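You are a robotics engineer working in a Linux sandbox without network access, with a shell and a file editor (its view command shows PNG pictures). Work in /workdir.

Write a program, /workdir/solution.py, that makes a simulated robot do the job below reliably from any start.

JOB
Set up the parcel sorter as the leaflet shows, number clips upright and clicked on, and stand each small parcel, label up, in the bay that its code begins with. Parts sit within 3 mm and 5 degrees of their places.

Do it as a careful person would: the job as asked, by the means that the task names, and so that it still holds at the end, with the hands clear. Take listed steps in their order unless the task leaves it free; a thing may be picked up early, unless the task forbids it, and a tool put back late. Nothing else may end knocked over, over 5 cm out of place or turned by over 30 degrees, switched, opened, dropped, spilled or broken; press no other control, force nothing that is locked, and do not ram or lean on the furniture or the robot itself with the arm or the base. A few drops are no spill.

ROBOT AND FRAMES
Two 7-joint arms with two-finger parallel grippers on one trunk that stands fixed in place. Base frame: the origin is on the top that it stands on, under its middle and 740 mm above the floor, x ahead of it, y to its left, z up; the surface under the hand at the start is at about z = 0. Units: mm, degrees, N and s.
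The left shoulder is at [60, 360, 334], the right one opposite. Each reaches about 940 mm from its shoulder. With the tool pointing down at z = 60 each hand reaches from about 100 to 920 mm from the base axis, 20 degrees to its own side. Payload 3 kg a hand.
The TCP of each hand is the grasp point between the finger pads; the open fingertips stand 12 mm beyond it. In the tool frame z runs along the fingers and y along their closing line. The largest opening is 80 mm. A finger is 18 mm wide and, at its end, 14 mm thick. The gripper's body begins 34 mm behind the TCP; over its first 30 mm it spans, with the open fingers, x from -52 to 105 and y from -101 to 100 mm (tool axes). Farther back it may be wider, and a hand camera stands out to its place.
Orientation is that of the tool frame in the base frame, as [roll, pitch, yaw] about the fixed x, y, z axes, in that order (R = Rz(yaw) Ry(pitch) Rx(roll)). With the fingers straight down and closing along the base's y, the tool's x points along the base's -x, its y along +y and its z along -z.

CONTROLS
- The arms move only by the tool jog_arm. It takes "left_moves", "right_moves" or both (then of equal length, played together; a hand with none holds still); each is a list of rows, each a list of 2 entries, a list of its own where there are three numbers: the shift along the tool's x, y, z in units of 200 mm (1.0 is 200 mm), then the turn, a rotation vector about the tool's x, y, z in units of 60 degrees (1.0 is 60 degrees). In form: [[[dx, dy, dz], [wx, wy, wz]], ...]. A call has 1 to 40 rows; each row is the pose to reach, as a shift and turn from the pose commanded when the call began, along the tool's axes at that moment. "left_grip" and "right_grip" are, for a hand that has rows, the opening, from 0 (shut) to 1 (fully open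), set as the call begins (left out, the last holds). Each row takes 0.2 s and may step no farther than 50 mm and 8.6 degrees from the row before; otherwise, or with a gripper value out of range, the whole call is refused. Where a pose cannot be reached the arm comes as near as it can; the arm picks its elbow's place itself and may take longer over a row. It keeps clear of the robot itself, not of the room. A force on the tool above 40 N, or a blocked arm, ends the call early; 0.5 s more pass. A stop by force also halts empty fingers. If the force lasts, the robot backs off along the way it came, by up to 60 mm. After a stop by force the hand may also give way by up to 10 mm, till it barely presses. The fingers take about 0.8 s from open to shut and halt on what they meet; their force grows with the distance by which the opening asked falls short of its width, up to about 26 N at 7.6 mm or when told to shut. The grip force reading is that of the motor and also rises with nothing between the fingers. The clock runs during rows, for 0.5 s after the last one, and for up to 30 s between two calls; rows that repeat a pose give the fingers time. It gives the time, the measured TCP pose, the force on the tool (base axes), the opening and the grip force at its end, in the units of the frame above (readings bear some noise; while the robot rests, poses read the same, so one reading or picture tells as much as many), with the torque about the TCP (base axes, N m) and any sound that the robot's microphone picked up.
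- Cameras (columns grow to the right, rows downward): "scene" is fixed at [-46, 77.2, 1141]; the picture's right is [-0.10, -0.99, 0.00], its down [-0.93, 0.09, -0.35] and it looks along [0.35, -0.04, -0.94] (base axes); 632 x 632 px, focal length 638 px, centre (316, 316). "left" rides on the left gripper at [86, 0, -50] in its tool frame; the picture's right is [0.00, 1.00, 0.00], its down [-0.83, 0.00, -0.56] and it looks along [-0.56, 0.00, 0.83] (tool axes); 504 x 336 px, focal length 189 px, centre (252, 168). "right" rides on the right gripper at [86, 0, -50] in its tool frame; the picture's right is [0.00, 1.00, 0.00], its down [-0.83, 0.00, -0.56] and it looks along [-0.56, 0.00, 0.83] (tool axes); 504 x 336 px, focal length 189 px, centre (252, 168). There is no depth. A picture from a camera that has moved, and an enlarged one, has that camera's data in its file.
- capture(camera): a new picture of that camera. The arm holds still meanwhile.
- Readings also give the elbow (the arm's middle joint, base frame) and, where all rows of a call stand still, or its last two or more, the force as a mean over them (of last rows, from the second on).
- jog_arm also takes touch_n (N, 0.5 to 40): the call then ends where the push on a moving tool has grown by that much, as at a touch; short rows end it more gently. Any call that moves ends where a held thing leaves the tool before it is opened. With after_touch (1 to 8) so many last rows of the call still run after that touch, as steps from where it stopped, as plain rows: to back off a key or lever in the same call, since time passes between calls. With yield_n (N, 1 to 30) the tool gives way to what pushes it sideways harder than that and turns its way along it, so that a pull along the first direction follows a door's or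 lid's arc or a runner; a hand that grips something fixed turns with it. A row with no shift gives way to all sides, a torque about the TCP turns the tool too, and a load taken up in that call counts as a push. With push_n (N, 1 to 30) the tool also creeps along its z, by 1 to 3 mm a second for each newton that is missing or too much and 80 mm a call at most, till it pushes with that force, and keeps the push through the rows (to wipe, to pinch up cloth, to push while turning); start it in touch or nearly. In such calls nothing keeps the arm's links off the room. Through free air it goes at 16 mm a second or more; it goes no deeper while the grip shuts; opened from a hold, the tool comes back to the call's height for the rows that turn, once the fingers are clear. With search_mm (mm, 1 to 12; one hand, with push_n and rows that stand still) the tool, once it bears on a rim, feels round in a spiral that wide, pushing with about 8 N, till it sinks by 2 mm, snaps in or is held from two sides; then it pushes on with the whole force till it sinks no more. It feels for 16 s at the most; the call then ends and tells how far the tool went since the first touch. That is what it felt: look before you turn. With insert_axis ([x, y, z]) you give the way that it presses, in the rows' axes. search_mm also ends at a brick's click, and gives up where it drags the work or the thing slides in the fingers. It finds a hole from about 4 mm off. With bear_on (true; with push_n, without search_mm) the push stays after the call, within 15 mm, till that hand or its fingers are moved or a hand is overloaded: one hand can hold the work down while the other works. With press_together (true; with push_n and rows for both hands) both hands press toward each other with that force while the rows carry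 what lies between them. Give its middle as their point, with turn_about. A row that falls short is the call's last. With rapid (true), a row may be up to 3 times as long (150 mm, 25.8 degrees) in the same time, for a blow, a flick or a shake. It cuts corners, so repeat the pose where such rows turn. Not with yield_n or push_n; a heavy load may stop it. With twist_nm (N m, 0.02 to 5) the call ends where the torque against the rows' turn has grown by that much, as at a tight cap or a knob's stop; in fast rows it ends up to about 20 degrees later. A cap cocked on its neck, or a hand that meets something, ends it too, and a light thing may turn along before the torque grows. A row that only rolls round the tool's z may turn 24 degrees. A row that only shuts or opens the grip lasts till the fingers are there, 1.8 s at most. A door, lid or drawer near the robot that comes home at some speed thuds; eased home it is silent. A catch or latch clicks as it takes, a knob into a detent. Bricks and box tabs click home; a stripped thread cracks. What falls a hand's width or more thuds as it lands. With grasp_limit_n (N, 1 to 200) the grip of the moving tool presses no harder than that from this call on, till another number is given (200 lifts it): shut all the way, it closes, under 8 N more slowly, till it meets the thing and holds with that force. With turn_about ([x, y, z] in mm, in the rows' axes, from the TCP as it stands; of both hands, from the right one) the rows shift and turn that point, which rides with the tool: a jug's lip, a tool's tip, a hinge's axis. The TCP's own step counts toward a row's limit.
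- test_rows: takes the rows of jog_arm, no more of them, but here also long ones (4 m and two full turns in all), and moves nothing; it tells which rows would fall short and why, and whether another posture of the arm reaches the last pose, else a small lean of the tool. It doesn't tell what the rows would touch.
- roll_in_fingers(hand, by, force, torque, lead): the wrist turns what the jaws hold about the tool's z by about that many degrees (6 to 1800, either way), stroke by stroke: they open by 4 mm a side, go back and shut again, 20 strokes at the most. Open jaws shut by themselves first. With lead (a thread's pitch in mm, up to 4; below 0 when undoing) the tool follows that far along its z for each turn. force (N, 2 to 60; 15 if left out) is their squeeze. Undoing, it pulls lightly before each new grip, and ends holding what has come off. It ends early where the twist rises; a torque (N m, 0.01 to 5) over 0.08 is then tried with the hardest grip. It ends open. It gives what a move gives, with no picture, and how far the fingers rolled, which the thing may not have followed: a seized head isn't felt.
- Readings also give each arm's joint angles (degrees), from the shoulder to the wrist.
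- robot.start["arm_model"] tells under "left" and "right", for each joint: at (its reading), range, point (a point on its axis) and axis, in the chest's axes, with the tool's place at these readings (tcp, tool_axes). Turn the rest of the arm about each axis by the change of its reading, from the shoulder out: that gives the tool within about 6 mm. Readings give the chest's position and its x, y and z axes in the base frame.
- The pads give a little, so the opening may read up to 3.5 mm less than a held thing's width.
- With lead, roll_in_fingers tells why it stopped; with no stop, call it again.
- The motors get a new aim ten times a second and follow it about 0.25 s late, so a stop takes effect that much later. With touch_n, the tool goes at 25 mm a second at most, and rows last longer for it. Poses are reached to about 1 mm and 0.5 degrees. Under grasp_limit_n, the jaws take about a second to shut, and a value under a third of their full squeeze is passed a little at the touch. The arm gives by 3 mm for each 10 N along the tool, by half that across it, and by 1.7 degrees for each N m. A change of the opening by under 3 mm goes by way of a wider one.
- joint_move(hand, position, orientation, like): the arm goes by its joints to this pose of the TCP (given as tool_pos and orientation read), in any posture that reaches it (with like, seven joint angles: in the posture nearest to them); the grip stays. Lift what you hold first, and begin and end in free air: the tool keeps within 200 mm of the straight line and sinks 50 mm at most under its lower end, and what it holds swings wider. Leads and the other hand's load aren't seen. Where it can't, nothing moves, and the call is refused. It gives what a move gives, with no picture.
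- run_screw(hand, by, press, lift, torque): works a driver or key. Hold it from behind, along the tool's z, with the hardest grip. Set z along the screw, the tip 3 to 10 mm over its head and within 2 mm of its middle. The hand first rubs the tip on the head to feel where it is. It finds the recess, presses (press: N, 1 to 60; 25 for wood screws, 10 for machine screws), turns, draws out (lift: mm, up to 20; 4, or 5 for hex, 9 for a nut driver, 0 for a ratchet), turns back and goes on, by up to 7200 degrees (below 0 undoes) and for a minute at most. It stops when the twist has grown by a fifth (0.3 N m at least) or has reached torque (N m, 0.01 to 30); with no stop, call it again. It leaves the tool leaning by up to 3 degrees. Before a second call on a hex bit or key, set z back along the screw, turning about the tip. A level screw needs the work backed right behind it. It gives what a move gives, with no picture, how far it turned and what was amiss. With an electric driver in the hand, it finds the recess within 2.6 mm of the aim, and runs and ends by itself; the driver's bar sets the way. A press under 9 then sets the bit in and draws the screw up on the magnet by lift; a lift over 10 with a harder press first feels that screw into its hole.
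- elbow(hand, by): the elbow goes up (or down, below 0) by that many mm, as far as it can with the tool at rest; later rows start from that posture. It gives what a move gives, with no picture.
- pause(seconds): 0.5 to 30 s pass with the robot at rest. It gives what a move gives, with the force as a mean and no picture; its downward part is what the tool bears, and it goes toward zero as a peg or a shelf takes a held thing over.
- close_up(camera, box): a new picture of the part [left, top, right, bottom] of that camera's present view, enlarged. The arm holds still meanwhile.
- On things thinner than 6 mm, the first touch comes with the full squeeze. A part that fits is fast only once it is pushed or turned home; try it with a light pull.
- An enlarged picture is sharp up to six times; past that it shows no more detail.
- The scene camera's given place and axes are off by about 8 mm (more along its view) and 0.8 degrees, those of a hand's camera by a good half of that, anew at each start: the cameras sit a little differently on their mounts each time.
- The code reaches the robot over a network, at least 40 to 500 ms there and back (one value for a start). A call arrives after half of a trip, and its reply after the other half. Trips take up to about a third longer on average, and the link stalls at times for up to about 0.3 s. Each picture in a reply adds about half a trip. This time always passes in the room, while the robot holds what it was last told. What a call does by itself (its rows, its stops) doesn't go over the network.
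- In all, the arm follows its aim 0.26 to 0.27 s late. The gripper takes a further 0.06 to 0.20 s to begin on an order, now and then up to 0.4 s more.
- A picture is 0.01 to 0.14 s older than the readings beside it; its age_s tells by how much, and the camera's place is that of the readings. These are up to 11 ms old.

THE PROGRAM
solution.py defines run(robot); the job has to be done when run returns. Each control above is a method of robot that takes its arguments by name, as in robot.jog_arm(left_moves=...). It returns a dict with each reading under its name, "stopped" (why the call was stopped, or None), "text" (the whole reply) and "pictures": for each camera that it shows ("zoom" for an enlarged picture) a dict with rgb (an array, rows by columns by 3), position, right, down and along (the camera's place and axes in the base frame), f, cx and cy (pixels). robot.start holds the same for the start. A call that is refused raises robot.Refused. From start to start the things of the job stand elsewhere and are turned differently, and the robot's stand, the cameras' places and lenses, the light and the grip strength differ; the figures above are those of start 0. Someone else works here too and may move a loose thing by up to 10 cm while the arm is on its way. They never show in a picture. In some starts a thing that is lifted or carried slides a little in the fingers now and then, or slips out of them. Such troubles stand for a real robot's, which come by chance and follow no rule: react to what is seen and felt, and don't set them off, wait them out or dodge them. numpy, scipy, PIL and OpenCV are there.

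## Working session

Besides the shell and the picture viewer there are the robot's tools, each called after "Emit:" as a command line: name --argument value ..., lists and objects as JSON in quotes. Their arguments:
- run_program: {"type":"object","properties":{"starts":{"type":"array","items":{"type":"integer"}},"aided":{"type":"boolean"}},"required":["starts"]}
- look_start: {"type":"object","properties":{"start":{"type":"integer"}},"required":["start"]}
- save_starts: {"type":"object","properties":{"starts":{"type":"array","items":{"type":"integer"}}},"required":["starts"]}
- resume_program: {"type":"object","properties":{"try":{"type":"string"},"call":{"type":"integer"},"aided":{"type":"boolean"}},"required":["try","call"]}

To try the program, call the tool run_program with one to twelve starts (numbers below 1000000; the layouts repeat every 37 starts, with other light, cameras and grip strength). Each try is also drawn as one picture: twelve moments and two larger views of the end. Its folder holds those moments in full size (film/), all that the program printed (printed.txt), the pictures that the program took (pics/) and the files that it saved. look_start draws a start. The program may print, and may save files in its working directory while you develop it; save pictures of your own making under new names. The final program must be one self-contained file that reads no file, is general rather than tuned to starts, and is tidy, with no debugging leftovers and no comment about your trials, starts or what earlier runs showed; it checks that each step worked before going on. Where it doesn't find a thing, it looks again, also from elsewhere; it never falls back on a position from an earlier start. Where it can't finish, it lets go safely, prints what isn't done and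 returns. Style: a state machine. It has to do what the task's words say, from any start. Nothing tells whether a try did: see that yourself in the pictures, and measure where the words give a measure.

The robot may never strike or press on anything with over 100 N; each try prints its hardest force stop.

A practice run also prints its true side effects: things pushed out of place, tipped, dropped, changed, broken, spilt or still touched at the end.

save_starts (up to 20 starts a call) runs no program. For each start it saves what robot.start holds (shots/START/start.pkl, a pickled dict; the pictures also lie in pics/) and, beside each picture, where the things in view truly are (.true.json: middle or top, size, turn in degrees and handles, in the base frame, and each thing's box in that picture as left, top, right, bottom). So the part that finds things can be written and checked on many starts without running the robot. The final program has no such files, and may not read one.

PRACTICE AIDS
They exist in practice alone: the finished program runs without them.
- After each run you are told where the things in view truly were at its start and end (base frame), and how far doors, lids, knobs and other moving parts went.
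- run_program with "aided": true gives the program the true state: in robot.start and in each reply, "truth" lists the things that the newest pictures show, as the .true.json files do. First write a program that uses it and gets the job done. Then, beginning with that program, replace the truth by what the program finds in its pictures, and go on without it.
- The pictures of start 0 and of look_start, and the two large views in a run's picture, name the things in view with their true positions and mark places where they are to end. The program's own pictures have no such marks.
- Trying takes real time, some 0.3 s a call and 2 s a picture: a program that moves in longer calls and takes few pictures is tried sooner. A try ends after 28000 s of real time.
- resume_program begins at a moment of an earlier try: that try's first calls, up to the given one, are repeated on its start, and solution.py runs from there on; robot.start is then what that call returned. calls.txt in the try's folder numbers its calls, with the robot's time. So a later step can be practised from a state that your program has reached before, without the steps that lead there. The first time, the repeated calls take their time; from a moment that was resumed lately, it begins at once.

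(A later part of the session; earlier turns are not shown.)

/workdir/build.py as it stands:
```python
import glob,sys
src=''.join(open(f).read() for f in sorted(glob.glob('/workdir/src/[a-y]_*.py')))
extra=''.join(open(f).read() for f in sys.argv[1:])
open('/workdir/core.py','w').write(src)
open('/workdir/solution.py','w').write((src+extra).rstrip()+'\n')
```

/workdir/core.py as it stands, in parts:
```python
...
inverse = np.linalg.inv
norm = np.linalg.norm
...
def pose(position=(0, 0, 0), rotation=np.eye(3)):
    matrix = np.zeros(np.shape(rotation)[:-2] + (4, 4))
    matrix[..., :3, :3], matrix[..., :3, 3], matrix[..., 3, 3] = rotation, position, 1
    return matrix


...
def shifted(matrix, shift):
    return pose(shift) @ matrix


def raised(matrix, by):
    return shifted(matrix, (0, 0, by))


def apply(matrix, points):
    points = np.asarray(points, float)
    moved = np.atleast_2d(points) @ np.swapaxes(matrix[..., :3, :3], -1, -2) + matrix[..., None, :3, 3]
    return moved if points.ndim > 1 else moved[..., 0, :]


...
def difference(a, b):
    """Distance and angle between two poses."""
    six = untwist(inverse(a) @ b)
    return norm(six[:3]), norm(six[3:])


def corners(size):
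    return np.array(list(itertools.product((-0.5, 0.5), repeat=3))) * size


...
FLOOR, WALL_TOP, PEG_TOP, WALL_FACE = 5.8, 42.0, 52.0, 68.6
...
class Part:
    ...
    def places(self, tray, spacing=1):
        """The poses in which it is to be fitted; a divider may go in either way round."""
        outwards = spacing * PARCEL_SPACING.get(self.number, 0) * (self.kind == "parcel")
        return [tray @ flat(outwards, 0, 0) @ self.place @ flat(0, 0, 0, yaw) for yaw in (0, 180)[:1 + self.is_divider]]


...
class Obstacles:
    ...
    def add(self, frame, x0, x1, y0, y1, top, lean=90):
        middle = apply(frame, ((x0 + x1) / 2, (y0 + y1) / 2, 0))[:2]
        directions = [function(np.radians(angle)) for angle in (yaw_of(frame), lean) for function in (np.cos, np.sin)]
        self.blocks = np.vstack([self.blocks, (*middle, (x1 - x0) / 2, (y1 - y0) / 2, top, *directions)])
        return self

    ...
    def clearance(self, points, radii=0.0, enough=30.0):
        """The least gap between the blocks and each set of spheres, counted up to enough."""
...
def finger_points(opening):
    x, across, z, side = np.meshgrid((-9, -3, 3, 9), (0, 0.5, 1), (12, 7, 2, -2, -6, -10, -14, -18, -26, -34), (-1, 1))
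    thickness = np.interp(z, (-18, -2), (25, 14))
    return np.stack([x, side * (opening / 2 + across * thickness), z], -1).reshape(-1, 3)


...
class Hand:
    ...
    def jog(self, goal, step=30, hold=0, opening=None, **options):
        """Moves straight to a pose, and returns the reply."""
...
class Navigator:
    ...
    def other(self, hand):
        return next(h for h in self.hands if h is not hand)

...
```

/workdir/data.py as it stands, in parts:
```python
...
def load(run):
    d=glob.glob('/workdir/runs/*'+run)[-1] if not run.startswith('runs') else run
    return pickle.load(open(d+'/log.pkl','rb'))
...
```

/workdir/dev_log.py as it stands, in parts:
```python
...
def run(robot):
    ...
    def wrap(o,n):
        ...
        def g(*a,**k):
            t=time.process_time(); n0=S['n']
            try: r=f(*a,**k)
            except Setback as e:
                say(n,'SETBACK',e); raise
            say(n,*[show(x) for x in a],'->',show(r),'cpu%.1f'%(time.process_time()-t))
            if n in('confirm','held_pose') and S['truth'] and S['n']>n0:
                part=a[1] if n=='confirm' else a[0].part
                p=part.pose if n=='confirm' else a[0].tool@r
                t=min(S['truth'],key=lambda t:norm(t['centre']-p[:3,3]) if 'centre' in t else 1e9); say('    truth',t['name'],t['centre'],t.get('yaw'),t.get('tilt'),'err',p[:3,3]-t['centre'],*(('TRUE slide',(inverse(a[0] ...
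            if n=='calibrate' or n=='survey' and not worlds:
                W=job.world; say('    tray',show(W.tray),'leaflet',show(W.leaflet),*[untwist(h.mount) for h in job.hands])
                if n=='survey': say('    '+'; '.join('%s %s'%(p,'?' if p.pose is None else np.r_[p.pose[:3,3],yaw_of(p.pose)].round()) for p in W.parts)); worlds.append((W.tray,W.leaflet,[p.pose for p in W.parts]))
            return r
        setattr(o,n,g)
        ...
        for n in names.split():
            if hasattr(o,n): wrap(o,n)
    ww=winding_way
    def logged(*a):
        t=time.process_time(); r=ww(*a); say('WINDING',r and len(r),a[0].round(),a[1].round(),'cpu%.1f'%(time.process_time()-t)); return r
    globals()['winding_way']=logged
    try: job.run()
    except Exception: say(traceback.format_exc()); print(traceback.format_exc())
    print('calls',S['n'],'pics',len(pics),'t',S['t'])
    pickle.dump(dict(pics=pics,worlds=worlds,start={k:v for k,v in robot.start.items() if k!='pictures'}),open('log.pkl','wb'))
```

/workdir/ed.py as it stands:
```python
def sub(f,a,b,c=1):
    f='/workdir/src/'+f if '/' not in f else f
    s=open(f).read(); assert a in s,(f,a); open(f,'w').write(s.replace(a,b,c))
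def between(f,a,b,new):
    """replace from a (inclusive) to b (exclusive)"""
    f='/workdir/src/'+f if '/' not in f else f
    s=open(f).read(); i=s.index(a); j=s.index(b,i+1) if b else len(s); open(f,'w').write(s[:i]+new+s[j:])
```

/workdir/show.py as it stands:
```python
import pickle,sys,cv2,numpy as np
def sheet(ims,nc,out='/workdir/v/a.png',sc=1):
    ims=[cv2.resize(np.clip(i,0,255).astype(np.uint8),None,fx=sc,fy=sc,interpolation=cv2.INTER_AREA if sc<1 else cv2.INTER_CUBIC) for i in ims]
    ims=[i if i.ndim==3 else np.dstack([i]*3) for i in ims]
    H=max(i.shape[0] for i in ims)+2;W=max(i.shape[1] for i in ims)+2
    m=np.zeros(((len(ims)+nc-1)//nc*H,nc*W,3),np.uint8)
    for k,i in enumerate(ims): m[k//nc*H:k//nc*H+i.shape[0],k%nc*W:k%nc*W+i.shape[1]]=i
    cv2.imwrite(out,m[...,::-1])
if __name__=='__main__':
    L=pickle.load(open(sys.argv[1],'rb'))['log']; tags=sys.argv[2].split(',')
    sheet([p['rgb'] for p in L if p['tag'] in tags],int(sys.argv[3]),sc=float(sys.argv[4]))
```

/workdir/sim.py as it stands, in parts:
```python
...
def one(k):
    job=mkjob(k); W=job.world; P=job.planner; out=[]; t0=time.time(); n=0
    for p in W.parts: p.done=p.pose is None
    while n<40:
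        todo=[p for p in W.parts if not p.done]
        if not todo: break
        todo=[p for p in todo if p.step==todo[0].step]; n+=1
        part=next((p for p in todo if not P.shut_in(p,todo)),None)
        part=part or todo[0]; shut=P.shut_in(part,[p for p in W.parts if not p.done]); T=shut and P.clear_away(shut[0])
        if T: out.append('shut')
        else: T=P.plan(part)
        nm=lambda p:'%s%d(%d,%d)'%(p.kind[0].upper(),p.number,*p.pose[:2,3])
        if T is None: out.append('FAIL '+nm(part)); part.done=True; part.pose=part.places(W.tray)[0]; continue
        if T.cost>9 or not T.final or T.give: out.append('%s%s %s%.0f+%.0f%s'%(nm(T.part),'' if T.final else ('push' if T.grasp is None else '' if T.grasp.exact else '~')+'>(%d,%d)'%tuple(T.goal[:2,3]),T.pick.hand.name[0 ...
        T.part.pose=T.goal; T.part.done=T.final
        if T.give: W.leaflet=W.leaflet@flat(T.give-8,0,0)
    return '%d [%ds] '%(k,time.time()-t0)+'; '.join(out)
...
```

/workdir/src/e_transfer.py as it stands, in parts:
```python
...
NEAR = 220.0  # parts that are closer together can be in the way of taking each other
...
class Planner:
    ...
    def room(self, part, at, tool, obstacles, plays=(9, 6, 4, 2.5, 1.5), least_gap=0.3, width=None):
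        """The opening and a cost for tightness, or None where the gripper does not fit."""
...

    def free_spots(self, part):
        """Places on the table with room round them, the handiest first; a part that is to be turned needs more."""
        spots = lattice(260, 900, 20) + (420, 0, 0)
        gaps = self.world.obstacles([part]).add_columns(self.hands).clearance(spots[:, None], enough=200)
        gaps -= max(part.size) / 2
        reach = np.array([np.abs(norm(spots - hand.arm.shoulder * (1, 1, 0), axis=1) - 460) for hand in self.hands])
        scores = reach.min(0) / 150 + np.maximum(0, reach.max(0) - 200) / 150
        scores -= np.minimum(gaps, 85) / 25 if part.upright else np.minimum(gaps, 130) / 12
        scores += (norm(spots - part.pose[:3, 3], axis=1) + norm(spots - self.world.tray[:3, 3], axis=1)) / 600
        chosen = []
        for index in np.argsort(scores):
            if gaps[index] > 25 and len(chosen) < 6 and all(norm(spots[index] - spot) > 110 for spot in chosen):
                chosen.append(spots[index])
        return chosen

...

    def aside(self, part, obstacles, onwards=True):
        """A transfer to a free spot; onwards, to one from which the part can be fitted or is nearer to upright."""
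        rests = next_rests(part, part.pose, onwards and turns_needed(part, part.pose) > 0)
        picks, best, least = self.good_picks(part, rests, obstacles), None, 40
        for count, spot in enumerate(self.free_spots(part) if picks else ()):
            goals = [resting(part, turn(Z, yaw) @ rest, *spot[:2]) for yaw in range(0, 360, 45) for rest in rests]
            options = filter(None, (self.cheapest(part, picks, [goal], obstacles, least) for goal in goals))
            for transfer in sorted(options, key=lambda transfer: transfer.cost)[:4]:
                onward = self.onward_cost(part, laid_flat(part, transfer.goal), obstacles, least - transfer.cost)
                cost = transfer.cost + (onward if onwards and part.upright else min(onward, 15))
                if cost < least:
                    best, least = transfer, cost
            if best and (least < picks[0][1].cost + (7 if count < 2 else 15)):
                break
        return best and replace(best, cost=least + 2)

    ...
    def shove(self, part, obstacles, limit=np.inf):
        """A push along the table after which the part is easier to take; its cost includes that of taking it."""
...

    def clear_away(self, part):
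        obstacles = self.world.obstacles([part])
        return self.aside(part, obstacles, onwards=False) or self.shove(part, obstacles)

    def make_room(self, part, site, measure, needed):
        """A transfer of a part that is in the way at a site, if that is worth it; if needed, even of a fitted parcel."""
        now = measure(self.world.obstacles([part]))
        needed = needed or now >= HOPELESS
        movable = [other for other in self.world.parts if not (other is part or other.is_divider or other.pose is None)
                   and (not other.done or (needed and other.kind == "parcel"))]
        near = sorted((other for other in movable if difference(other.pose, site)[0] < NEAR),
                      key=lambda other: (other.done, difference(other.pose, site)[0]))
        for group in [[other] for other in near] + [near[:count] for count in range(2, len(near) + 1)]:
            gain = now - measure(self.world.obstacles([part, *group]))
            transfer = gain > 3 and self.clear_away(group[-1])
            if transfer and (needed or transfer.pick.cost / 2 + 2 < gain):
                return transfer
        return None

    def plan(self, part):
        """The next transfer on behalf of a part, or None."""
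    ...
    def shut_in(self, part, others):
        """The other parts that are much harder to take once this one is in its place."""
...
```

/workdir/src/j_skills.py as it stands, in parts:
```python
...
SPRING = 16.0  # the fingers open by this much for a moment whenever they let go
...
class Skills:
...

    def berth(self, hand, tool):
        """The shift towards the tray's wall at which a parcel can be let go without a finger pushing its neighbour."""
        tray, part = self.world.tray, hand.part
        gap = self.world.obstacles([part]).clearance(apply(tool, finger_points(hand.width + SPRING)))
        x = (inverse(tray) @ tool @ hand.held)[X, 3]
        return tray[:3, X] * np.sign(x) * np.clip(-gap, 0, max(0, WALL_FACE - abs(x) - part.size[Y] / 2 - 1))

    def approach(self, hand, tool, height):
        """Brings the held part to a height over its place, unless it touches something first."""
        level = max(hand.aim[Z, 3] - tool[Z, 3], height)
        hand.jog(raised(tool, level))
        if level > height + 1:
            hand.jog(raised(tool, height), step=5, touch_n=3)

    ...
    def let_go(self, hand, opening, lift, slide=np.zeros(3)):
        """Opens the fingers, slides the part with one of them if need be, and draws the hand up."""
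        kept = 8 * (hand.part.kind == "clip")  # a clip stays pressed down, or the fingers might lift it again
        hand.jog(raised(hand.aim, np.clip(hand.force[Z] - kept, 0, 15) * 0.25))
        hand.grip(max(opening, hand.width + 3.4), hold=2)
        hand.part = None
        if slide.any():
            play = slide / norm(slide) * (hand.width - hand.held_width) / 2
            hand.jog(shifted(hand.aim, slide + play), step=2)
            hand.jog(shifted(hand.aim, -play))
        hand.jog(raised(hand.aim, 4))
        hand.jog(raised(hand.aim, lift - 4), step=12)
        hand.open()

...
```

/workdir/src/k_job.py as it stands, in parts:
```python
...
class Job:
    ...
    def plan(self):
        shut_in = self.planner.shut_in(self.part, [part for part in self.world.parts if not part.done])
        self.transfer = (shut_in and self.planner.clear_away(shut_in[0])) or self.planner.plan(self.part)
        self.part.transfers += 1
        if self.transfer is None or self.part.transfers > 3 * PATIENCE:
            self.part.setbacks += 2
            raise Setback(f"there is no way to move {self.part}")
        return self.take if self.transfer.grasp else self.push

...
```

```bash
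cd /workdir && cat > e.py <<'EOF'
from ed import *
between('j_skills.py','    def berth(','    def approach(','''    def berth(self, hand, tool):
        """The shift towards the tray's wall at which a parcel can be let go without a finger pushing its neighbour."""
        tray, part = self.world.tray, hand.part
        x = (inverse(tray) @ tool @ hand.held)[X, 3]
        shifts = np.linspace(0, tray[:3, X] * np.sign(x) * max(0, WALL_FACE - abs(x) - part.size[Y] / 2 - 1.2), 6)
        gaps = self.world.obstacles([part]).clearance(apply(raised(tool, -2), finger_points(hand.width + SPRING)) + shifts[:, None])
        return shifts[np.argmax(gaps >= 0) if gaps[-1] >= 0 else -1]

''')
sub('j_skills.py','''        kept = 8 * (hand.part.kind == "clip")  # a clip stays pressed down, or the fingers might lift it again
''','''        part, kept = hand.part, 8 * (hand.part.kind == "clip")  # a clip stays pressed down, or the fingers might lift it
        top = apply(hand.tool @ hand.held, corners(part.size))[:, Z].max()
''')
sub('j_skills.py','''            hand.jog(shifted(hand.aim, slide + play), step=2)
''','''            hand.jog(raised(hand.aim, top - 9.5 - apply(hand.aim, finger_points(0))[:, Z].min()))  # the tips are thinnest
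            hand.jog(shifted(hand.aim, slide + play), step=2)
''')
sub('e_transfer.py','''    def free_spots(self, part):
        """Places on the table with room round them, the handiest first; a part that is to be turned needs more."""
''','''    def free_spots(self, part, site):
        """Places with room round them and away from a site, the handiest first; a part to be turned needs more room."""
''')
sub('e_transfer.py','''        chosen = []
        for index in np.argsort(scores):
''','''        if site is not None:
            loose = [other.pose[:2, 3] for other in self.world.parts if not (other is part or other.done or other.pose is None)]
            scores += sum(1.5 * (norm(spots[:, :2] - xy, axis=1) < 0.75 * NEAR) for xy in loose)
            gaps[norm(spots[:, :2] - site[:2, 3], axis=1) < NEAR] = 0
        chosen = []
        for index in np.argsort(scores):
''')
sub('e_transfer.py','''    def aside(self, part, obstacles, onwards=True):
''','''    def aside(self, part, obstacles, onwards=True, site=None):
''')
sub('e_transfer.py','self.free_spots(part) if','self.free_spots(part, site) if')
between('e_transfer.py','    def clear_away(','    def make_room(','''    def clear_away(self, part, site):
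        obstacles = self.world.obstacles([part])
        return self.aside(part, obstacles, False, site) or self.shove(part, obstacles)

''')
sub('e_transfer.py','self.clear_away(group[-1])','self.clear_away(group[-1], site)')
sub('k_job.py','''        self.transfer = (shut_in and self.planner.clear_away(shut_in[0])) or self.planner.plan(self.part)
''','''        place = self.part.places(self.world.tray)[0]
        self.transfer = (shut_in and self.planner.clear_away(shut_in[0], place)) or self.planner.plan(self.part)
''')
sub('/workdir/sim.py','P.clear_away(shut[0])','P.clear_away(shut[0],part.places(W.tray)[0])')
sub('/workdir/dev_log.py','''    print('calls',S['n']''','''    W=job.world
    if W.tray is not None: print('off',*['%s%d:%.1f'%(p.kind[0],p.number,difference(p.pose,p.places(W.tray,0)[0])[0]) for p in W.parts[5:] if p.pose is not None and difference(p.pose,p.places(W.tray,0)[0])[0]>1.3])
    print('calls',S['n']''')
EOF
python e.py; python build.py dev_log.py; (python sim.py > sim6.txt 2>&1 &) ; cat src/f_edges.py src/g_looks.py
```

```text
# ---------------------------------------------------------------------------- matching outlines to pictures

# Turns red, green and blue into brightness and two (magnified) measures of colour.
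OPPONENT = np.array([[1, 1, 1], [4.2, -4.2, 0], [2.4, 2.4, -4.8]], np.float32).T
# How far a pose may be off in its shifts and turns, if it is known to be level and if not.
LEVEL, ANYHOW = (20, 20, 0.01, 0.01, 0.01, 20), (20,) * 6


def contrast(inside, outside):
    """How two colours differ, whatever the exposure."""
    inside, outside = np.asarray(inside, np.float32), np.asarray(outside, np.float32)
    return (inside - outside) @ OPPONENT / ((inside + outside).sum(-1, keepdims=True) + 20)


def likeness(seen, expected):
    """1 where a contrast is as expected, 0 where there is none and -1 where it is reversed."""
    size = norm(expected, axis=-1)
    return (seen * expected).sum(-1) / (size * np.maximum(norm(seen, axis=-1), size / 2))


class Edges:
    """Samples of a thing's outlines, in named groups. Seen from outside, the inside is on an edge's left."""

    def __init__(self, play=0.6):
        self.play = play  # how far the real outlines may stray from these
        self.rows, self.groups = np.zeros((0, 5, 3)), np.zeros(0, "U16")

    def line(self, group, a, b, normal, change, step, beyond=(0, 0, 0)):
        length = norm(b - a)
        count = max(1, round(length / step))
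        rows = [(a + (b - a) * (k + 0.5) / count, (b - a) / length, normal, beyond, change) for k in range(count)]
        self.rows, self.groups = np.concatenate([self.rows, rows]), np.r_[self.groups, [group] * count]

    def outline(self, group, frame, polygon, change, step):
        """A closed outline in the frame's xy plane."""
        points = apply(frame, np.c_[polygon, np.zeros(len(polygon))])
        for a, b in zip(points, np.roll(points, -1, 0)):
            self.line(group, a, b, frame[:3, Z], change, step)

    def digit(self, group, frame, number, height, change):
        for polygon in DIGITS[number]:
            self.outline(group, frame, np.reshape(polygon, (-1, 2)) * height / 200, change, height / 5)

    def silhouette(self, group, size, rounding, change, step):
        """The rounded edges of a box; each counts only where its other face is turned away."""
        for normal, beyond in itertools.product(np.r_[np.eye(3), -np.eye(3)], repeat=2):
            along = np.cross(normal, beyond)
            if along.any():
                a, b = ((normal + beyond + end * along) * (size / 2 - rounding) for end in (-1, 1))
                self.line(group, a, b, normal, change, step, beyond * rounding)

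    def only(self, *groups, every=1):
        part, keep = Edges(self.play), np.isin(self.groups, groups)
        part.rows, part.groups = self.rows[keep][::every], self.groups[keep][::every]
        return part

    def facing(self, picture, at):
        """For the samples that face the camera: their indices, points and inward directions in the picture."""
        points, along, normal, beyond, _ = self.rows.transpose(1, 0, 2)
        sight = apply(inverse(at), picture.camera[:3, 3]) - points
        sight /= norm(sight, axis=1, keepdims=True)
        least = np.where(beyond.any(1), 0, 0.2)
        index = np.flatnonzero(((sight * normal).sum(1) > least) & ((sight * beyond).sum(1) <= 0))
        outward = np.cross(along, sight)
        points = points + outward * (norm(beyond, axis=1) / (norm(outward, axis=1) + 1e-9))[:, None]
        pixels = picture.project(apply(at, points[index]))
        tangent = picture.project(apply(at, points[index] + 0.1 * along[index])) - pixels
        return index, points[index], tangent[:, ::-1] * (1, -1) / (norm(tangent, axis=1, keepdims=True) + 1e-9)

    def profiles(self, picture, at, reach, gap):
        """The contrast across each visible sample, at whole pixels up to reach on either side of it."""
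        samples = self.facing(picture, at)
        index, points, inward = (column[picture.shows(apply(at, samples[1]))] for column in samples)
        steps = np.arange(-reach - gap, reach + gap + 1)
        colours = picture.colours(picture.project(apply(at, points))[:, None] + inward[:, None] * steps[:, None])
        return index, points, inward, contrast(colours[:, 2 * gap:], colours[:, :-2 * gap])

    def agreement(self, picture, at):
        """For each group that is mostly in view, how well the picture bears it out."""
        play, fine, gap = (int(np.clip(round(mm * picture.scale(at)), 1, 8)) for mm in (self.play, 0.5, 0.8))
        index, _, _, seen = self.profiles(picture, at, play, gap)
        scores = likeness(seen, self.rows[index, 4:])
        groups, facing = self.groups[index], self.groups[self.facing(picture, at)[0]]
        scores = np.where(groups == "digit", scores[:, play - fine:play + fine + 1].max(1), scores.max(1))
        return {group: scores[groups == group].mean() for group in np.unique(groups)
                if (groups == group).sum() > 0.3 * (facing == group).sum()}

    def match(self, picture, at, shifts, gap):
        """How well a picture bears out a pose at each of these shifts; gap is the slack in mm."""
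        index, points, inward = self.facing(picture, at)
        if not len(index):
            return np.zeros(len(shifts))
        pixels = picture.project(apply(at, points) + shifts[:, None])
        across = inward * gap * picture.scale(at)
        seen = contrast(picture.colours(pixels + across), picture.colours(pixels - across))
        return (likeness(seen, self.rows[index, 4].astype(np.float32)) * picture.clear(pixels)).mean(1)

    def scan(self, pictures, poses, shifts, gap, keep=3):
        """The poses that match best when each is tried at each shift."""
        found = []
        for at in poses:
            scores = sum(self.match(picture, at, shifts, gap) for picture in pictures)
            found.append((scores.max(), shifted(at, shifts[scores.argmax()])))
        chosen = []
        for _, at in sorted(found, key=lambda entry: -entry[0]):
            if len(chosen) < keep and all(max(difference(at, other)) > 20 for other in chosen):
                chosen.append(at)
        return chosen

    def align(self, pictures, place, spread, reach):
        """The numbers for which place(numbers, picture) lays the outlines on the pictures' edges.

        They are expected within spread of zero; edges are sought up to reach (mm) away.
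        """
        spread = np.asarray(spread, float)
        numbers = np.zeros(len(spread))
        for share in (1, 0.7, 0.45, 0.3, 0.15, 0.1):
            slopes, misses, weights, plays = [], [], [], []
            for picture in pictures:
                at = place(numbers, picture)
                span = max(2, int(np.ceil(reach * share * picture.scale(at))))
                index, points, inward, seen = self.profiles(picture, at, span + 1, 1 + (picture.scale(at) > 1.5))
                expected = self.rows[index, 4:]
                response = (seen * expected).sum(-1) / (expected ** 2).sum(-1)
                steps = np.arange(-span, span + 1)
                best = 1 + (response[:, 1:-1] * (1 - 0.5 * (steps / span) ** 2)).argmax(1)
                before, peak, after = (response[np.arange(len(best)), best + k] for k in (-1, 0, 1))
                vertex = (after - before) / np.maximum(2 * (2 * peak - before - after), 1e-6)
                misses.append(best - span - 1 + np.clip(vertex, -1, 1))
                weights.append(np.clip(peak * 4, 0, 1) ** 2)
                plays.append(np.full(len(index), max(0.6, span / 4)))
                nudged = np.array([place(numbers + step, picture) for step in np.eye(len(spread)) * 0.01])
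                moves = picture.project(apply(nudged, points)) - picture.project(apply(at, points))
                slopes.append((moves * inward).sum(-1).T / 0.01)
            slopes, misses, weights, plays = map(np.concatenate, (slopes, misses, weights, plays))
            step = np.zeros(len(spread))
            for slack in (4, 2, 1, 1):
                trust = weights / ((slack * plays) ** 2 + (misses - slopes @ step) ** 2)
                step = np.linalg.solve(slopes.T * trust @ slopes + np.diag(spread ** -2.0),
                                       slopes.T * trust @ misses - numbers / spread ** 2)
            numbers += step
        return numbers

    def settle(self, pictures, at, reach, spread=LEVEL):
        """A pose refined by a shift and a turn along the base's axes."""
        def place(six, _=None):
            return shifted(twist(six) @ pose(rotation=at[:3, :3]), at[:3, 3])

        return place(self.align(pictures, place, spread, reach))


# ---------------------------------------------------------------------------- what the things look like

# Outlines of the bold digits on tray, clips and labels: x, y, x, y ... for a height of 200.
DIGITS = {
    1: [(-11, 100, -61, 67, -61, 36, -13, 66, -13, -70, -62, -70, -62, -100, 73, -100, 73, -70, 27, -70, 27, 100)],
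    2: [(-37, 95, -64, 68, -69, 46, -29, 44, -22, 62, -3, 71, 15, 66, 24, 45, 17, 25, -35, -22, -60, -52, -70, -72,
         -70, -99, 69, -99, 69, -67, -23, -67, -4, -42, 32, -14, 54, 10, 66, 42, 60, 74, 44, 92, 21, 101, -14, 102)],
    3: [(-9, 104, -40, 95, -63, 75, -69, 49, -32, 45, -23, 66, -5, 72, 17, 66, 23, 45, 14, 25, -24, 19, -24, -13,
         12, -16, 27, -35, 24, -57, -1, -68, -23, -61, -34, -41, -74, -45, -66, -73, -50, -90, -26, -99, 14, -101,
         48, -89, 68, -60, 71, -37, 62, -15, 29, 4, 57, 22, 65, 48, 59, 76, 44, 92, 21, 102)],
    4: [(53, 100, 8, 100, -76, -29, -76, -59, 14, -59, 14, -100, 53, -100, 53, -59, 79, -59, 79, -30, 53, -30),
        (14, 62, 14, -30, -42, -30)],
    5: [(-58, 100, -65, -10, -29, -12, -13, 0, 5, 1, 23, -10, 31, -33, 17, -63, -7, -68, -33, -46, -71, -50, -53, -84,
         -28, -97, 9, -100, 49, -85, 67, -61, 73, -32, 67, -3, 48, 23, 13, 35, -24, 27, -22, 70, 58, 70, 58, 100)],
    6: [(-12, 102, -51, 76, -65, 46, -70, 13, -70, -25, -63, -59, -47, -82, -22, -98, 12, -102, 36, -95, 57, -78,
         69, -50, 70, -23, 58, 9, 29, 28, -2, 29, -30, 12, -26, 43, -19, 59, -3, 70, 18, 65, 27, 50, 63, 59, 53, 83,
         16, 103), (-8, -2, 18, -6, 29, -31, 22, -61, 3, -70, -21, -57, -28, -26)]}

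# Colours, at an exposure that shows the bench as BENCH.
BENCH, WHITE, INK, CARD, PAPER = (135, 135, 135), (232, 232, 235), (50, 48, 45), (135, 112, 68), (165, 160, 152)
COLOURS = {1: (185, 50, 48), 2: (215, 108, 35), 3: (205, 173, 35), 4: (50, 133, 70), 5: (45, 90, 178), 6: (108, 60, 155)}
BAND = (4.4, 21.9)  # from a parcel's end
LEVELS = (0, FLOOR, WALL_TOP)  # on which a part can lie flat
SURE = 0.62  # the least agreement at which a thing counts as seen


def rectangle(x0, x1, y0, y1):
    return [(x0, y0), (x1, y0), (x1, y1), (x0, y1)]


def tray_edges():
    edges = Edges()
    for number, (x, y) in BAYS.items():
        edges.digit(str(number), flat(x, y, FLOOR, -90), number, 36.7, contrast(BENCH, INK) * 0.8)
    return edges


def leaflet_edges():
    """The leaflet's three darkest drawings, and the rim of its sheet."""
    edges, sheet = Edges(1.5), pose(rotation=turn(Y, -LEAFLET_LEAN) @ turn(Z, -90))
    drawings = {"tray": [(-195, 201), (-117, 181), (-104, 213), (-182, 230)], "above": rectangle(110.4, 192.5, 46, 86.5),
                "sorter": [(6, 66), (83, 46.5), (96, 79), (19, 97)]}
    for group, polygon in drawings.items():
        edges.outline(group, sheet, polygon, contrast(INK, PAPER), 6)
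    edges.outline("sheet", sheet, rectangle(-210, 210, 0, 297), contrast(PAPER, BENCH), 20)
    return edges


@lru_cache(None)
def part_edges(part):
    edges, (length, width, height) = Edges(1.8 if part.kind == "parcel" else 0.6), part.size
    top = pose((0, 0, height / 2))
    if part.kind == "clip":
        colour = COLOURS[part.number]
        edges.silhouette("shape", part.size, 2, contrast(np.multiply(colour, 0.8), BENCH), 2)
        edges.digit("digit", top, part.number, 13.2, contrast(INK if part.number in (2, 3) else WHITE, colour))
    elif part.kind == "parcel":
        edges.silhouette("shape", part.size, 3, contrast(np.multiply(CARD, 0.7), BENCH), 6)
        edges.outline("label", top @ pose((11.15, 0.2, -0.4)), rectangle(-28, 28, -18, 18), contrast(WHITE, CARD), 4)
        edges.digit("digit", top @ pose((-8.05, 1.55, -0.4)), part.number, 13.2, contrast(INK, WHITE))
        for quarter, (x, way) in itertools.product((-1, 0, 1), zip(BAND, (-1, 1))):
            face = turn(X, 90 * quarter)
            _, across, out = np.abs(face.T @ part.size) / 2
            a, b = (face @ (x - length / 2, end * way * (across - 3), out - 0.7) for end in (-1, 1))
            edges.line("band", a, b, face[:, Z], contrast(COLOURS[part.number], CARD), 5)
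    else:
        spans = [(-length / 2, -3.1), (3.1, length / 2)] if part.kind == "short divider" else [(-length / 2, length / 2)]
        change = contrast(WHITE, np.add(WHITE, BENCH) / 2)
        for x0, x1 in spans:
            ring = apply(top, np.c_[rectangle(x0, x1, -width / 2, width / 2), np.zeros(4)])
            for a, b in (ring[:2], ring[2:]):
                edges.line("rim", a, b, top[:3, Z], change, 4)
            for a, b, way in ((ring[1], ring[2], 1), (ring[3], ring[0], -1)):
                edges.line("ends", a + (b - a) * 0.15, b - (b - a) * 0.15, top[:3, Z], change, 0.8, (way * 0.01, 0, 0))
    return edges


def belief(part, picture, at):
    """How well a picture bears out that the part is at this pose."""
    agreement = part_edges(part).agreement(picture, at)
    if at[Z, Z] < 0.9:  # the print of a fallen part lies in the shade
        return 0.15 + np.mean([agreement[group] for group in ("shape", "band") if group in agreement] or [0.0])
    scores = list(agreement.values()) or [0.0]
    if part.kind == "parcel" and "digit" in agreement:  # glare on a parcel's top can wipe out all but the print
        return (2 * agreement["digit"] + np.mean(scores)) / 3 - 0.15
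    return (np.mean(scores) + min(scores)) / 2


def marks(part, at):
    """The outlines that tell most exactly where a part is; parcels are dented and bulge."""
    edges = part_edges(part)
    if part.is_divider:
        return edges.only("rim")
    return edges.only("label", "digit", "band") if part.kind == "parcel" and at[Z, Z] > 0.9 else edges


def right_way_round(part, picture, at):
    """The pose, or for a clip half a turn from it, whichever its digit bears out better."""
    if part.kind != "clip" or at[Z, Z] < 0.9:
        return at
    edges = part_edges(part)
    turned = edges.settle([picture], at @ flat(0, 0, 0, 180), 2)
    gain = edges.agreement(picture, turned).get("digit", 0) - edges.agreement(picture, at).get("digit", 1)
    return turned if gain > 0.03 else at


def colour_spots(picture, number):
    """Middles and areas (in pixels) of the patches that have the colour of a number."""
    hue, saturation, value = np.moveaxis(cv2.cvtColor(picture.rgb, cv2.COLOR_RGB2HSV), -1, 0)
    own_hue, own_saturation, _ = cv2.cvtColor(np.float32([[COLOURS[number]]]), cv2.COLOR_RGB2HSV)[0, 0]
    warm = number in (2, 3)  # these two are near the colour of cardboard and wood
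    mask = (np.abs((hue - own_hue + 180) % 360 - 180) < (7.5 if warm else 18)) & (value > 25) & (picture.free > 0)
    mask &= saturation > own_saturation * (0.7 if warm else 0.5)
    _, _, stats, middles = cv2.connectedComponentsWithStats(cv2.dilate(mask.astype(np.uint8), np.ones((3, 3))))
    return list(zip(middles[1:], stats[1:, cv2.CC_STAT_AREA]))


def band_middle(part):
    """The middle of a parcel's band, or of a clip, in the part's frame."""
    return np.array([np.mean(BAND) - part.size[X] / 2 if part.kind == "parcel" else 0, 0, 0])


def recognise(part, picture, spot, level=0.0):
    """The likeliest upright pose of a clip or parcel whose colour shows at a pixel, and the belief in it."""
    edges, parcel = part_edges(part), part.kind == "parcel"
    coarse = edges.only("shape", "label", "band", every=2)
    gap, slack, yaws = (3, 24, range(0, 360, 8)) if parcel else (2, 10, range(0, 180, 12))
    middle = picture.at_height(spot, level + 0.8 * part.size[Z])
    poses = [resting(part, rotation, *(middle - rotation @ band_middle(part))[:2], level) for rotation in turn(Z, yaws)]
    found = []
    for at in coarse.scan([picture], poses, lattice(slack, slack, gap), gap, keep=2):
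        at = edges.settle([picture], coarse.settle([picture], at, 2 * gap), gap)
        found.append(right_way_round(part, picture, at))
    return max(((at, belief(part, picture, at)) for at in found), key=lambda entry: entry[1])


def still_upright(part, pictures, spots):
    """The pose of a clip or parcel that most pictures show standing on the table or the tray, or None."""
    def support(at):
        return np.median([belief(part, picture, at) * ("digit" in part_edges(part).agreement(picture, at))
                          for picture in pictures])

    rough = [recognise(part, pictures[0], spots[0], level)[0] for level in LEVELS]
    best = max((marks(part, at).settle(pictures, at, 4) for at in rough), key=support)
    return best if support(best) > SURE + 0.08 else None


def fallen_poses(part, pictures, spots):
    """Poses of every lean and turn at which the part's colour would show at these pixels."""
    eyes = np.array([picture.camera[:3, 3] for picture in pictures])
    rays = np.array([picture.ray(spot) for picture, spot in zip(pictures, spots)])
    rays /= norm(rays, axis=1, keepdims=True)
    across, parcel = np.eye(3) - rays[:, :, None] * rays[:, None], part.kind == "parcel"
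    for up in box_surface((-2, -2, -2 * parcel), (2, 2, 2), 1):
        if np.abs(up).max() < 2:
            continue
        for rotation in turn(Z, range(0, 360, 12)) @ Rotation.align_vectors([(0, 0, 1)], [up])[0].as_matrix():
            areas = -rays @ rotation / part.size
            if parcel:  # the band runs over the top and the two long sides
                areas = np.clip(areas, (0, -1, 0), (0, 1, 1))
            shown = band_middle(part) + part.size / 2 * areas / (np.abs(areas).sum(1, keepdims=True) + 1e-9)
            misses = np.einsum("nij,nj->i", across, eyes - shown @ rotation.T)
            yield pose(np.linalg.lstsq(across.sum(0), misses, rcond=None)[0], rotation)


def reconstruct(part, pictures, spots):
    """The likeliest pose of a clip or parcel that may lie anyhow, or None if the pictures do not bear any out."""
    edges, parcel = part_edges(part), part.kind == "parcel"
    coarse, gap, found = edges.only("shape", "band", every=2), 4 if parcel else 2, []
    shifts = np.array(list(itertools.product(range(-2, 3), repeat=3))) * gap
    for rough in coarse.scan(pictures, fallen_poses(part, pictures, spots), shifts, gap, keep=4):
        rough = coarse.settle(pictures, rough, 2.5 * gap, ANYHOW)
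        for roll, yaw in itertools.product(range(0, 360, 90), (0, 180)[:2 - parcel]):
            at = edges.settle(pictures, rough @ pose(rotation=turn(X, roll) @ turn(Z, yaw)), gap, ANYHOW)
            levels = [laid_flat(part, at, level) for level in LEVELS]
            level = min(levels, key=lambda level: difference(at, level)[0])
            lies_flat = np.less(difference(at, level), (3.5, 5 if parcel else 9)).all()
            found.append((edges.settle(pictures, level, gap) if lies_flat else at, lies_flat))

    def evidence(at):
        """By group: a good match speaks for the pose, a poor one against it, and one out of sight does neither."""
        agreements = [edges.agreement(picture, at) for picture in pictures]
        return {group: np.mean([a.get(group, 0.35) - 0.35 for a in agreements]) for group in np.unique(edges.groups)}

    best, _ = max(found, key=lambda entry: sum(evidence(entry[0]).values()) + 0.05 * entry[1])
    scores = evidence(best)
    return best if scores["shape"] > 0.1 and sum(scores.values()) > 0.25 else None
```

```bash
cd /workdir && cat dev_drop.py dev_d.py pv.py; python pv.py 045_start203 42,43,44,46 2 1.4; cat sim6.txt | cut -c1-250
```

```text
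import os
def _drops(P,kinds,collect=False):
    """practice only: lets parts fall on the way"""
    put=Skills.put; R=[]
    def dropping(self,stance,goal,final):
        hand=stance.hand; part=hand.part
        if not R: R.append(np.random.default_rng(int(abs(hand.tool[:3,3].sum())*100)))
        r=R[0]
        if final and part.kind in kinds and r.random()<P and not getattr(part,'dropped',0):
            part.dropped=1
            for _ in range(20):
                s=r.random(); t=hand.tool.copy(); t[:3,3]=t[:3,3]*(1-s)+s*stance.hover[:3,3]; t[2,3]=r.uniform(135,190)+(part.kind=='parcel')*40
                t=t@pose(rotation=turn(Z,r.uniform(-40,40))@turn(Y,r.uniform(-55,55))@turn(X,r.uniform(-35,35)))
                f=hand.within_reach(t) and self.mover.navigator.posture(hand,[t],self.world.obstacles([part]),6)
                if f and self.world.obstacles([part]).clearance(apply(t,np.vstack([PALM,hand.load])))>15:
                    self.mover.go(Viewpoint(hand,0,0,*f)); hand.part=None; hand.grip(80,hold=8); part.forget(hand.tool)
                    raise Slip(f'{part} DROPPED')
        return put(self,stance,goal,final)
    Skills.put=dropping
    if collect:
        def find_again(self,part):
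            hand=self.mover.overlook(part.last_place,450); hand.photograph()
            name='number clip' if part.kind=='clip' else 'small parcel' if part.kind=='parcel' else part.kind
            T=[t for t in hand.robot.capture(camera=hand.name)['truth'] if t['name']==name and not any(p.pose is not None and norm(p.pose[:3,3]-t['centre'])<12 for p in self.world.parts)]
            print('EXAMINE',part,T)
            if T:
                near=np.r_[T[0]['centre'][:2],35.]+np.r_[R[0].normal(0,10,2),0]
                if part.kind=='parcel': near[:2]+=R[0].normal(0,10,2)
                self.examine(part,near); print('GOT',None if part.pose is None else untwist(part.pose).round(1))
            if part.pose is None: part.setbacks=99
        Eyes.find_again=find_again
_drops(0.45,('clip','parcel'))
import sys
from data import *
from show import sheet
D=load(sys.argv[1]); sheet([cv2.putText(pic(D,int(i)).rgb.clip(0,255).astype(np.uint8),i,(5,20),0,.7,(255,0,255),2) for i in sys.argv[2].split(',')],int(sys.argv[3]) if len(sys.argv)>3 else 3,sc=float(sys.argv[4]) if len(sys.argv)>4 else 1)
0 [6s] C4(538,347) l7+2; P5(145,-34)>(520,-260) r4+1; P6(192,-350)push>(195,-240) r9+9
1 [7s] C5(425,196)>(520,400) l7+1; P5(127,39)>(500,-260) r4+0
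2 [7s] P6(275,-346)>(260,-420) l3+1; P4(115,-50)>(520,300) l4+0
3 [7s] C3(664,396)>(500,400) l9+1; C4(560,481)>(460,40) l0+2
4 [2s] L0(465,55) r3+0 g26; C4(562,335) l5+3
```

View /workdir/v/a.png

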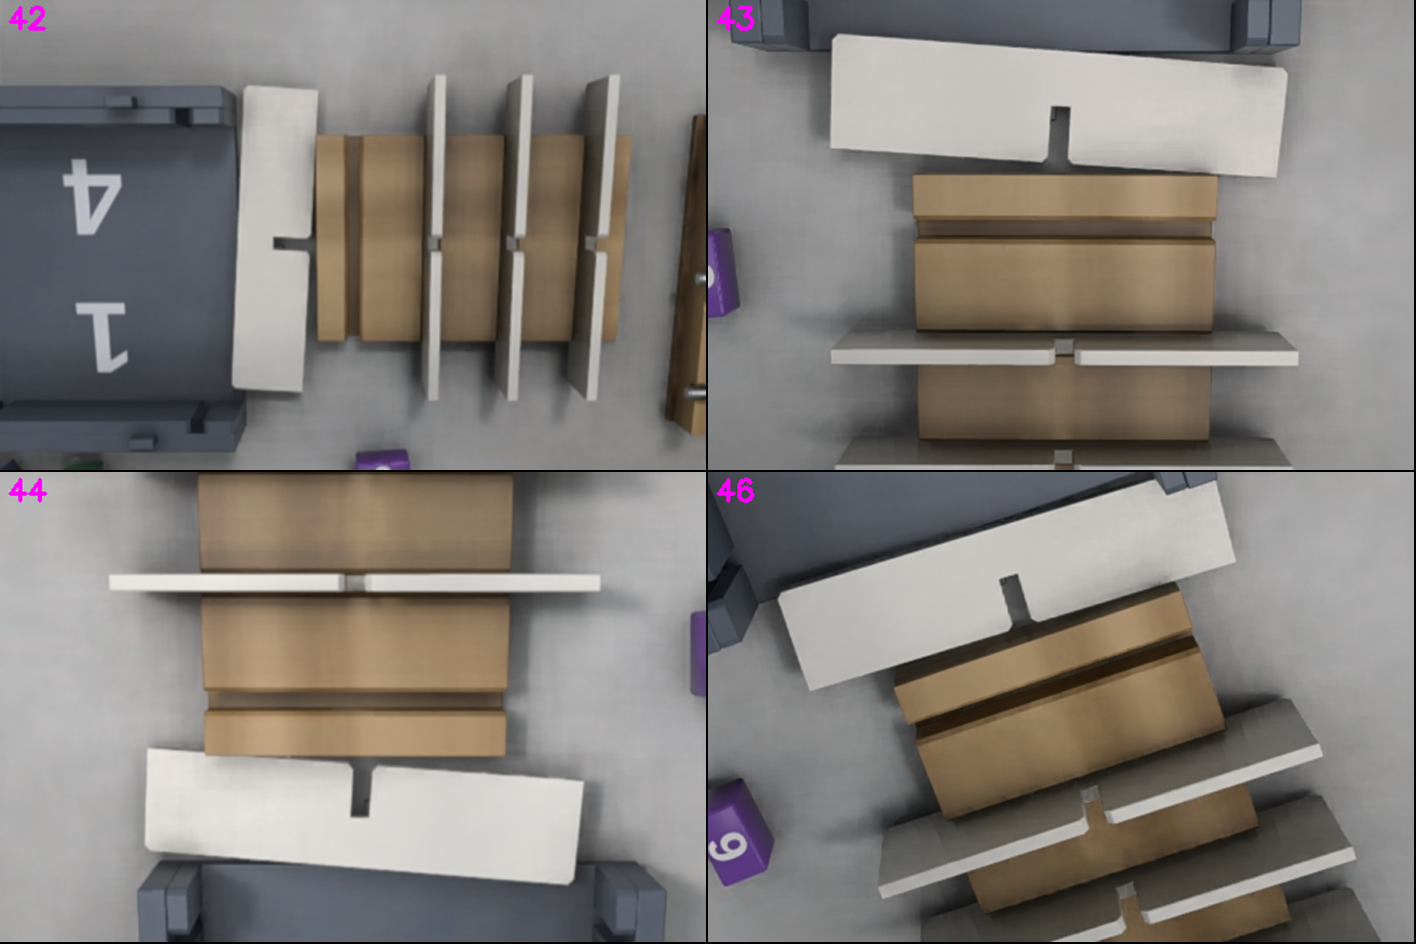

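```bash
cd /workdir && python - <<'EOF'
from data import *
D=load('044_start204')
seen=set()
for q in D['pics']:
    for t in q['truth'] or []:
        k=(t['name'],t.get('tilt',0)>20)
        if k not in seen and ('divider' in t['name'] or k[1] or 'hold' in t['name'] or 'rack' in t['name']): seen.add(k); print(t)
print({t['name'] for q in D['pics'] for t in q['truth'] or []})
EOF
cat sim6.txt | tail -n +6 | cut -c1-250; cat show.py
```

```text
{'name': 'short divider', 'centre': [296.0, 402.0, 22.0], 'size': [148.0, 5.0, 36.0], 'yaw': 0.0, 'tilt': 0, 'foot_top_z': [4.0, 40.0]}
{'name': 'long divider', 'centre': [466.0, 55.0, 22.0], 'size': [344.0, 5.0, 36.0], 'yaw': -90.0, 'tilt': 0, 'foot_top_z': [4.0, 40.0]}
{'name': 'number clip', 'centre': [449.0, -130.0, 9.0], 'size': [28.0, 17.0, 20.0], 'yaw': -58.0, 'tilt': 90, 'foot_top_z': [0.0, 17.0]}
{'name': 'small parcel', 'centre': [399.0, -180.0, 27.0], 'size': [89.0, 53.0, 62.0], 'yaw': 178.0, 'tilt': 90, 'foot_top_z': [0.0, 53.0]}
{'short divider', 'small parcel', 'number clip', 'long divider'}
5 [69s] C5(427,-366)~>(460,-40) r6+1; P2(530,-702) r5+4; P3(86,-563) r8+4; P4(397,-683)>(520,-20) r0+0; P5(326,-575)>(520,-20) r2+0; P5(520,-20) l2+8; P6(30,-705) r7+3
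6 [23s] L0(465,55) r3+0 g12; C3(414,112)~>(380,-300) l10+1; P1(221,-458)push>(301,-382) r5+5; P3(212,-238)push>(239,-215) l4+4; P6(56,-172)push>(125,-170) r13+13
7 [7s] C3(422,81)~>(500,460) l8+0; P3(190,-271)push>(285,-216) r12+12
8 [9s] L0(465,105) r4+0 g12; P4(266,-239) l3+6; P6(203,-338)push>(254,-435) l8+8
9 [14s] C3(141,245)~>(500,-280) r14+1; C4(413,436)>(460,40) l1+2; P6(181,-264)push>(136,-163) l5+5
10 [6s] C3(430,153)~>(500,420) l6+0; C5(99,192) r8+0; P5(148,-183)>(520,-240) l7+0
11 [5s] L0(465,55) r3+0 g12; P6(215,-432)push>(282,-412) r8+8
12 [21s] C3(87,199) l11+1; C5(416,236)~>(500,480) l7+0; P3(107,-131)>(520,-280) l4+1
13 [17s] C3(126,39) l7+1; C4(412,-156)~>(520,280) r10+1; C5(120,93) l8+0; P3(152,-567)>(520,240) r4+0; P4(243,-420)push>(352,-434) r6+6; P5(408,-577) r3+6; P6(534,-444) r3+5
import pickle,sys,cv2,numpy as np
def sheet(ims,nc,out='/workdir/v/a.png',sc=1):
    ims=[cv2.resize(np.clip(i,0,255).astype(np.uint8),None,fx=sc,fy=sc,interpolation=cv2.INTER_AREA if sc<1 else cv2.INTER_CUBIC) for i in ims]
    ims=[i if i.ndim==3 else np.dstack([i]*3) for i in ims]
    H=max(i.shape[0] for i in ims)+2;W=max(i.shape[1] for i in ims)+2
    m=np.zeros(((len(ims)+nc-1)//nc*H,nc*W,3),np.uint8)
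    for k,i in enumerate(ims): m[k//nc*H:k//nc*H+i.shape[0],k%nc*W:k%nc*W+i.shape[1]]=i
    cv2.imwrite(out,m[...,::-1])
if __name__=='__main__':
    L=pickle.load(open(sys.argv[1],'rb'))['log']; tags=sys.argv[2].split(',')
    sheet([p['rgb'] for p in L if p['tag'] in tags],int(sys.argv[3]),sc=float(sys.argv[4]))
```

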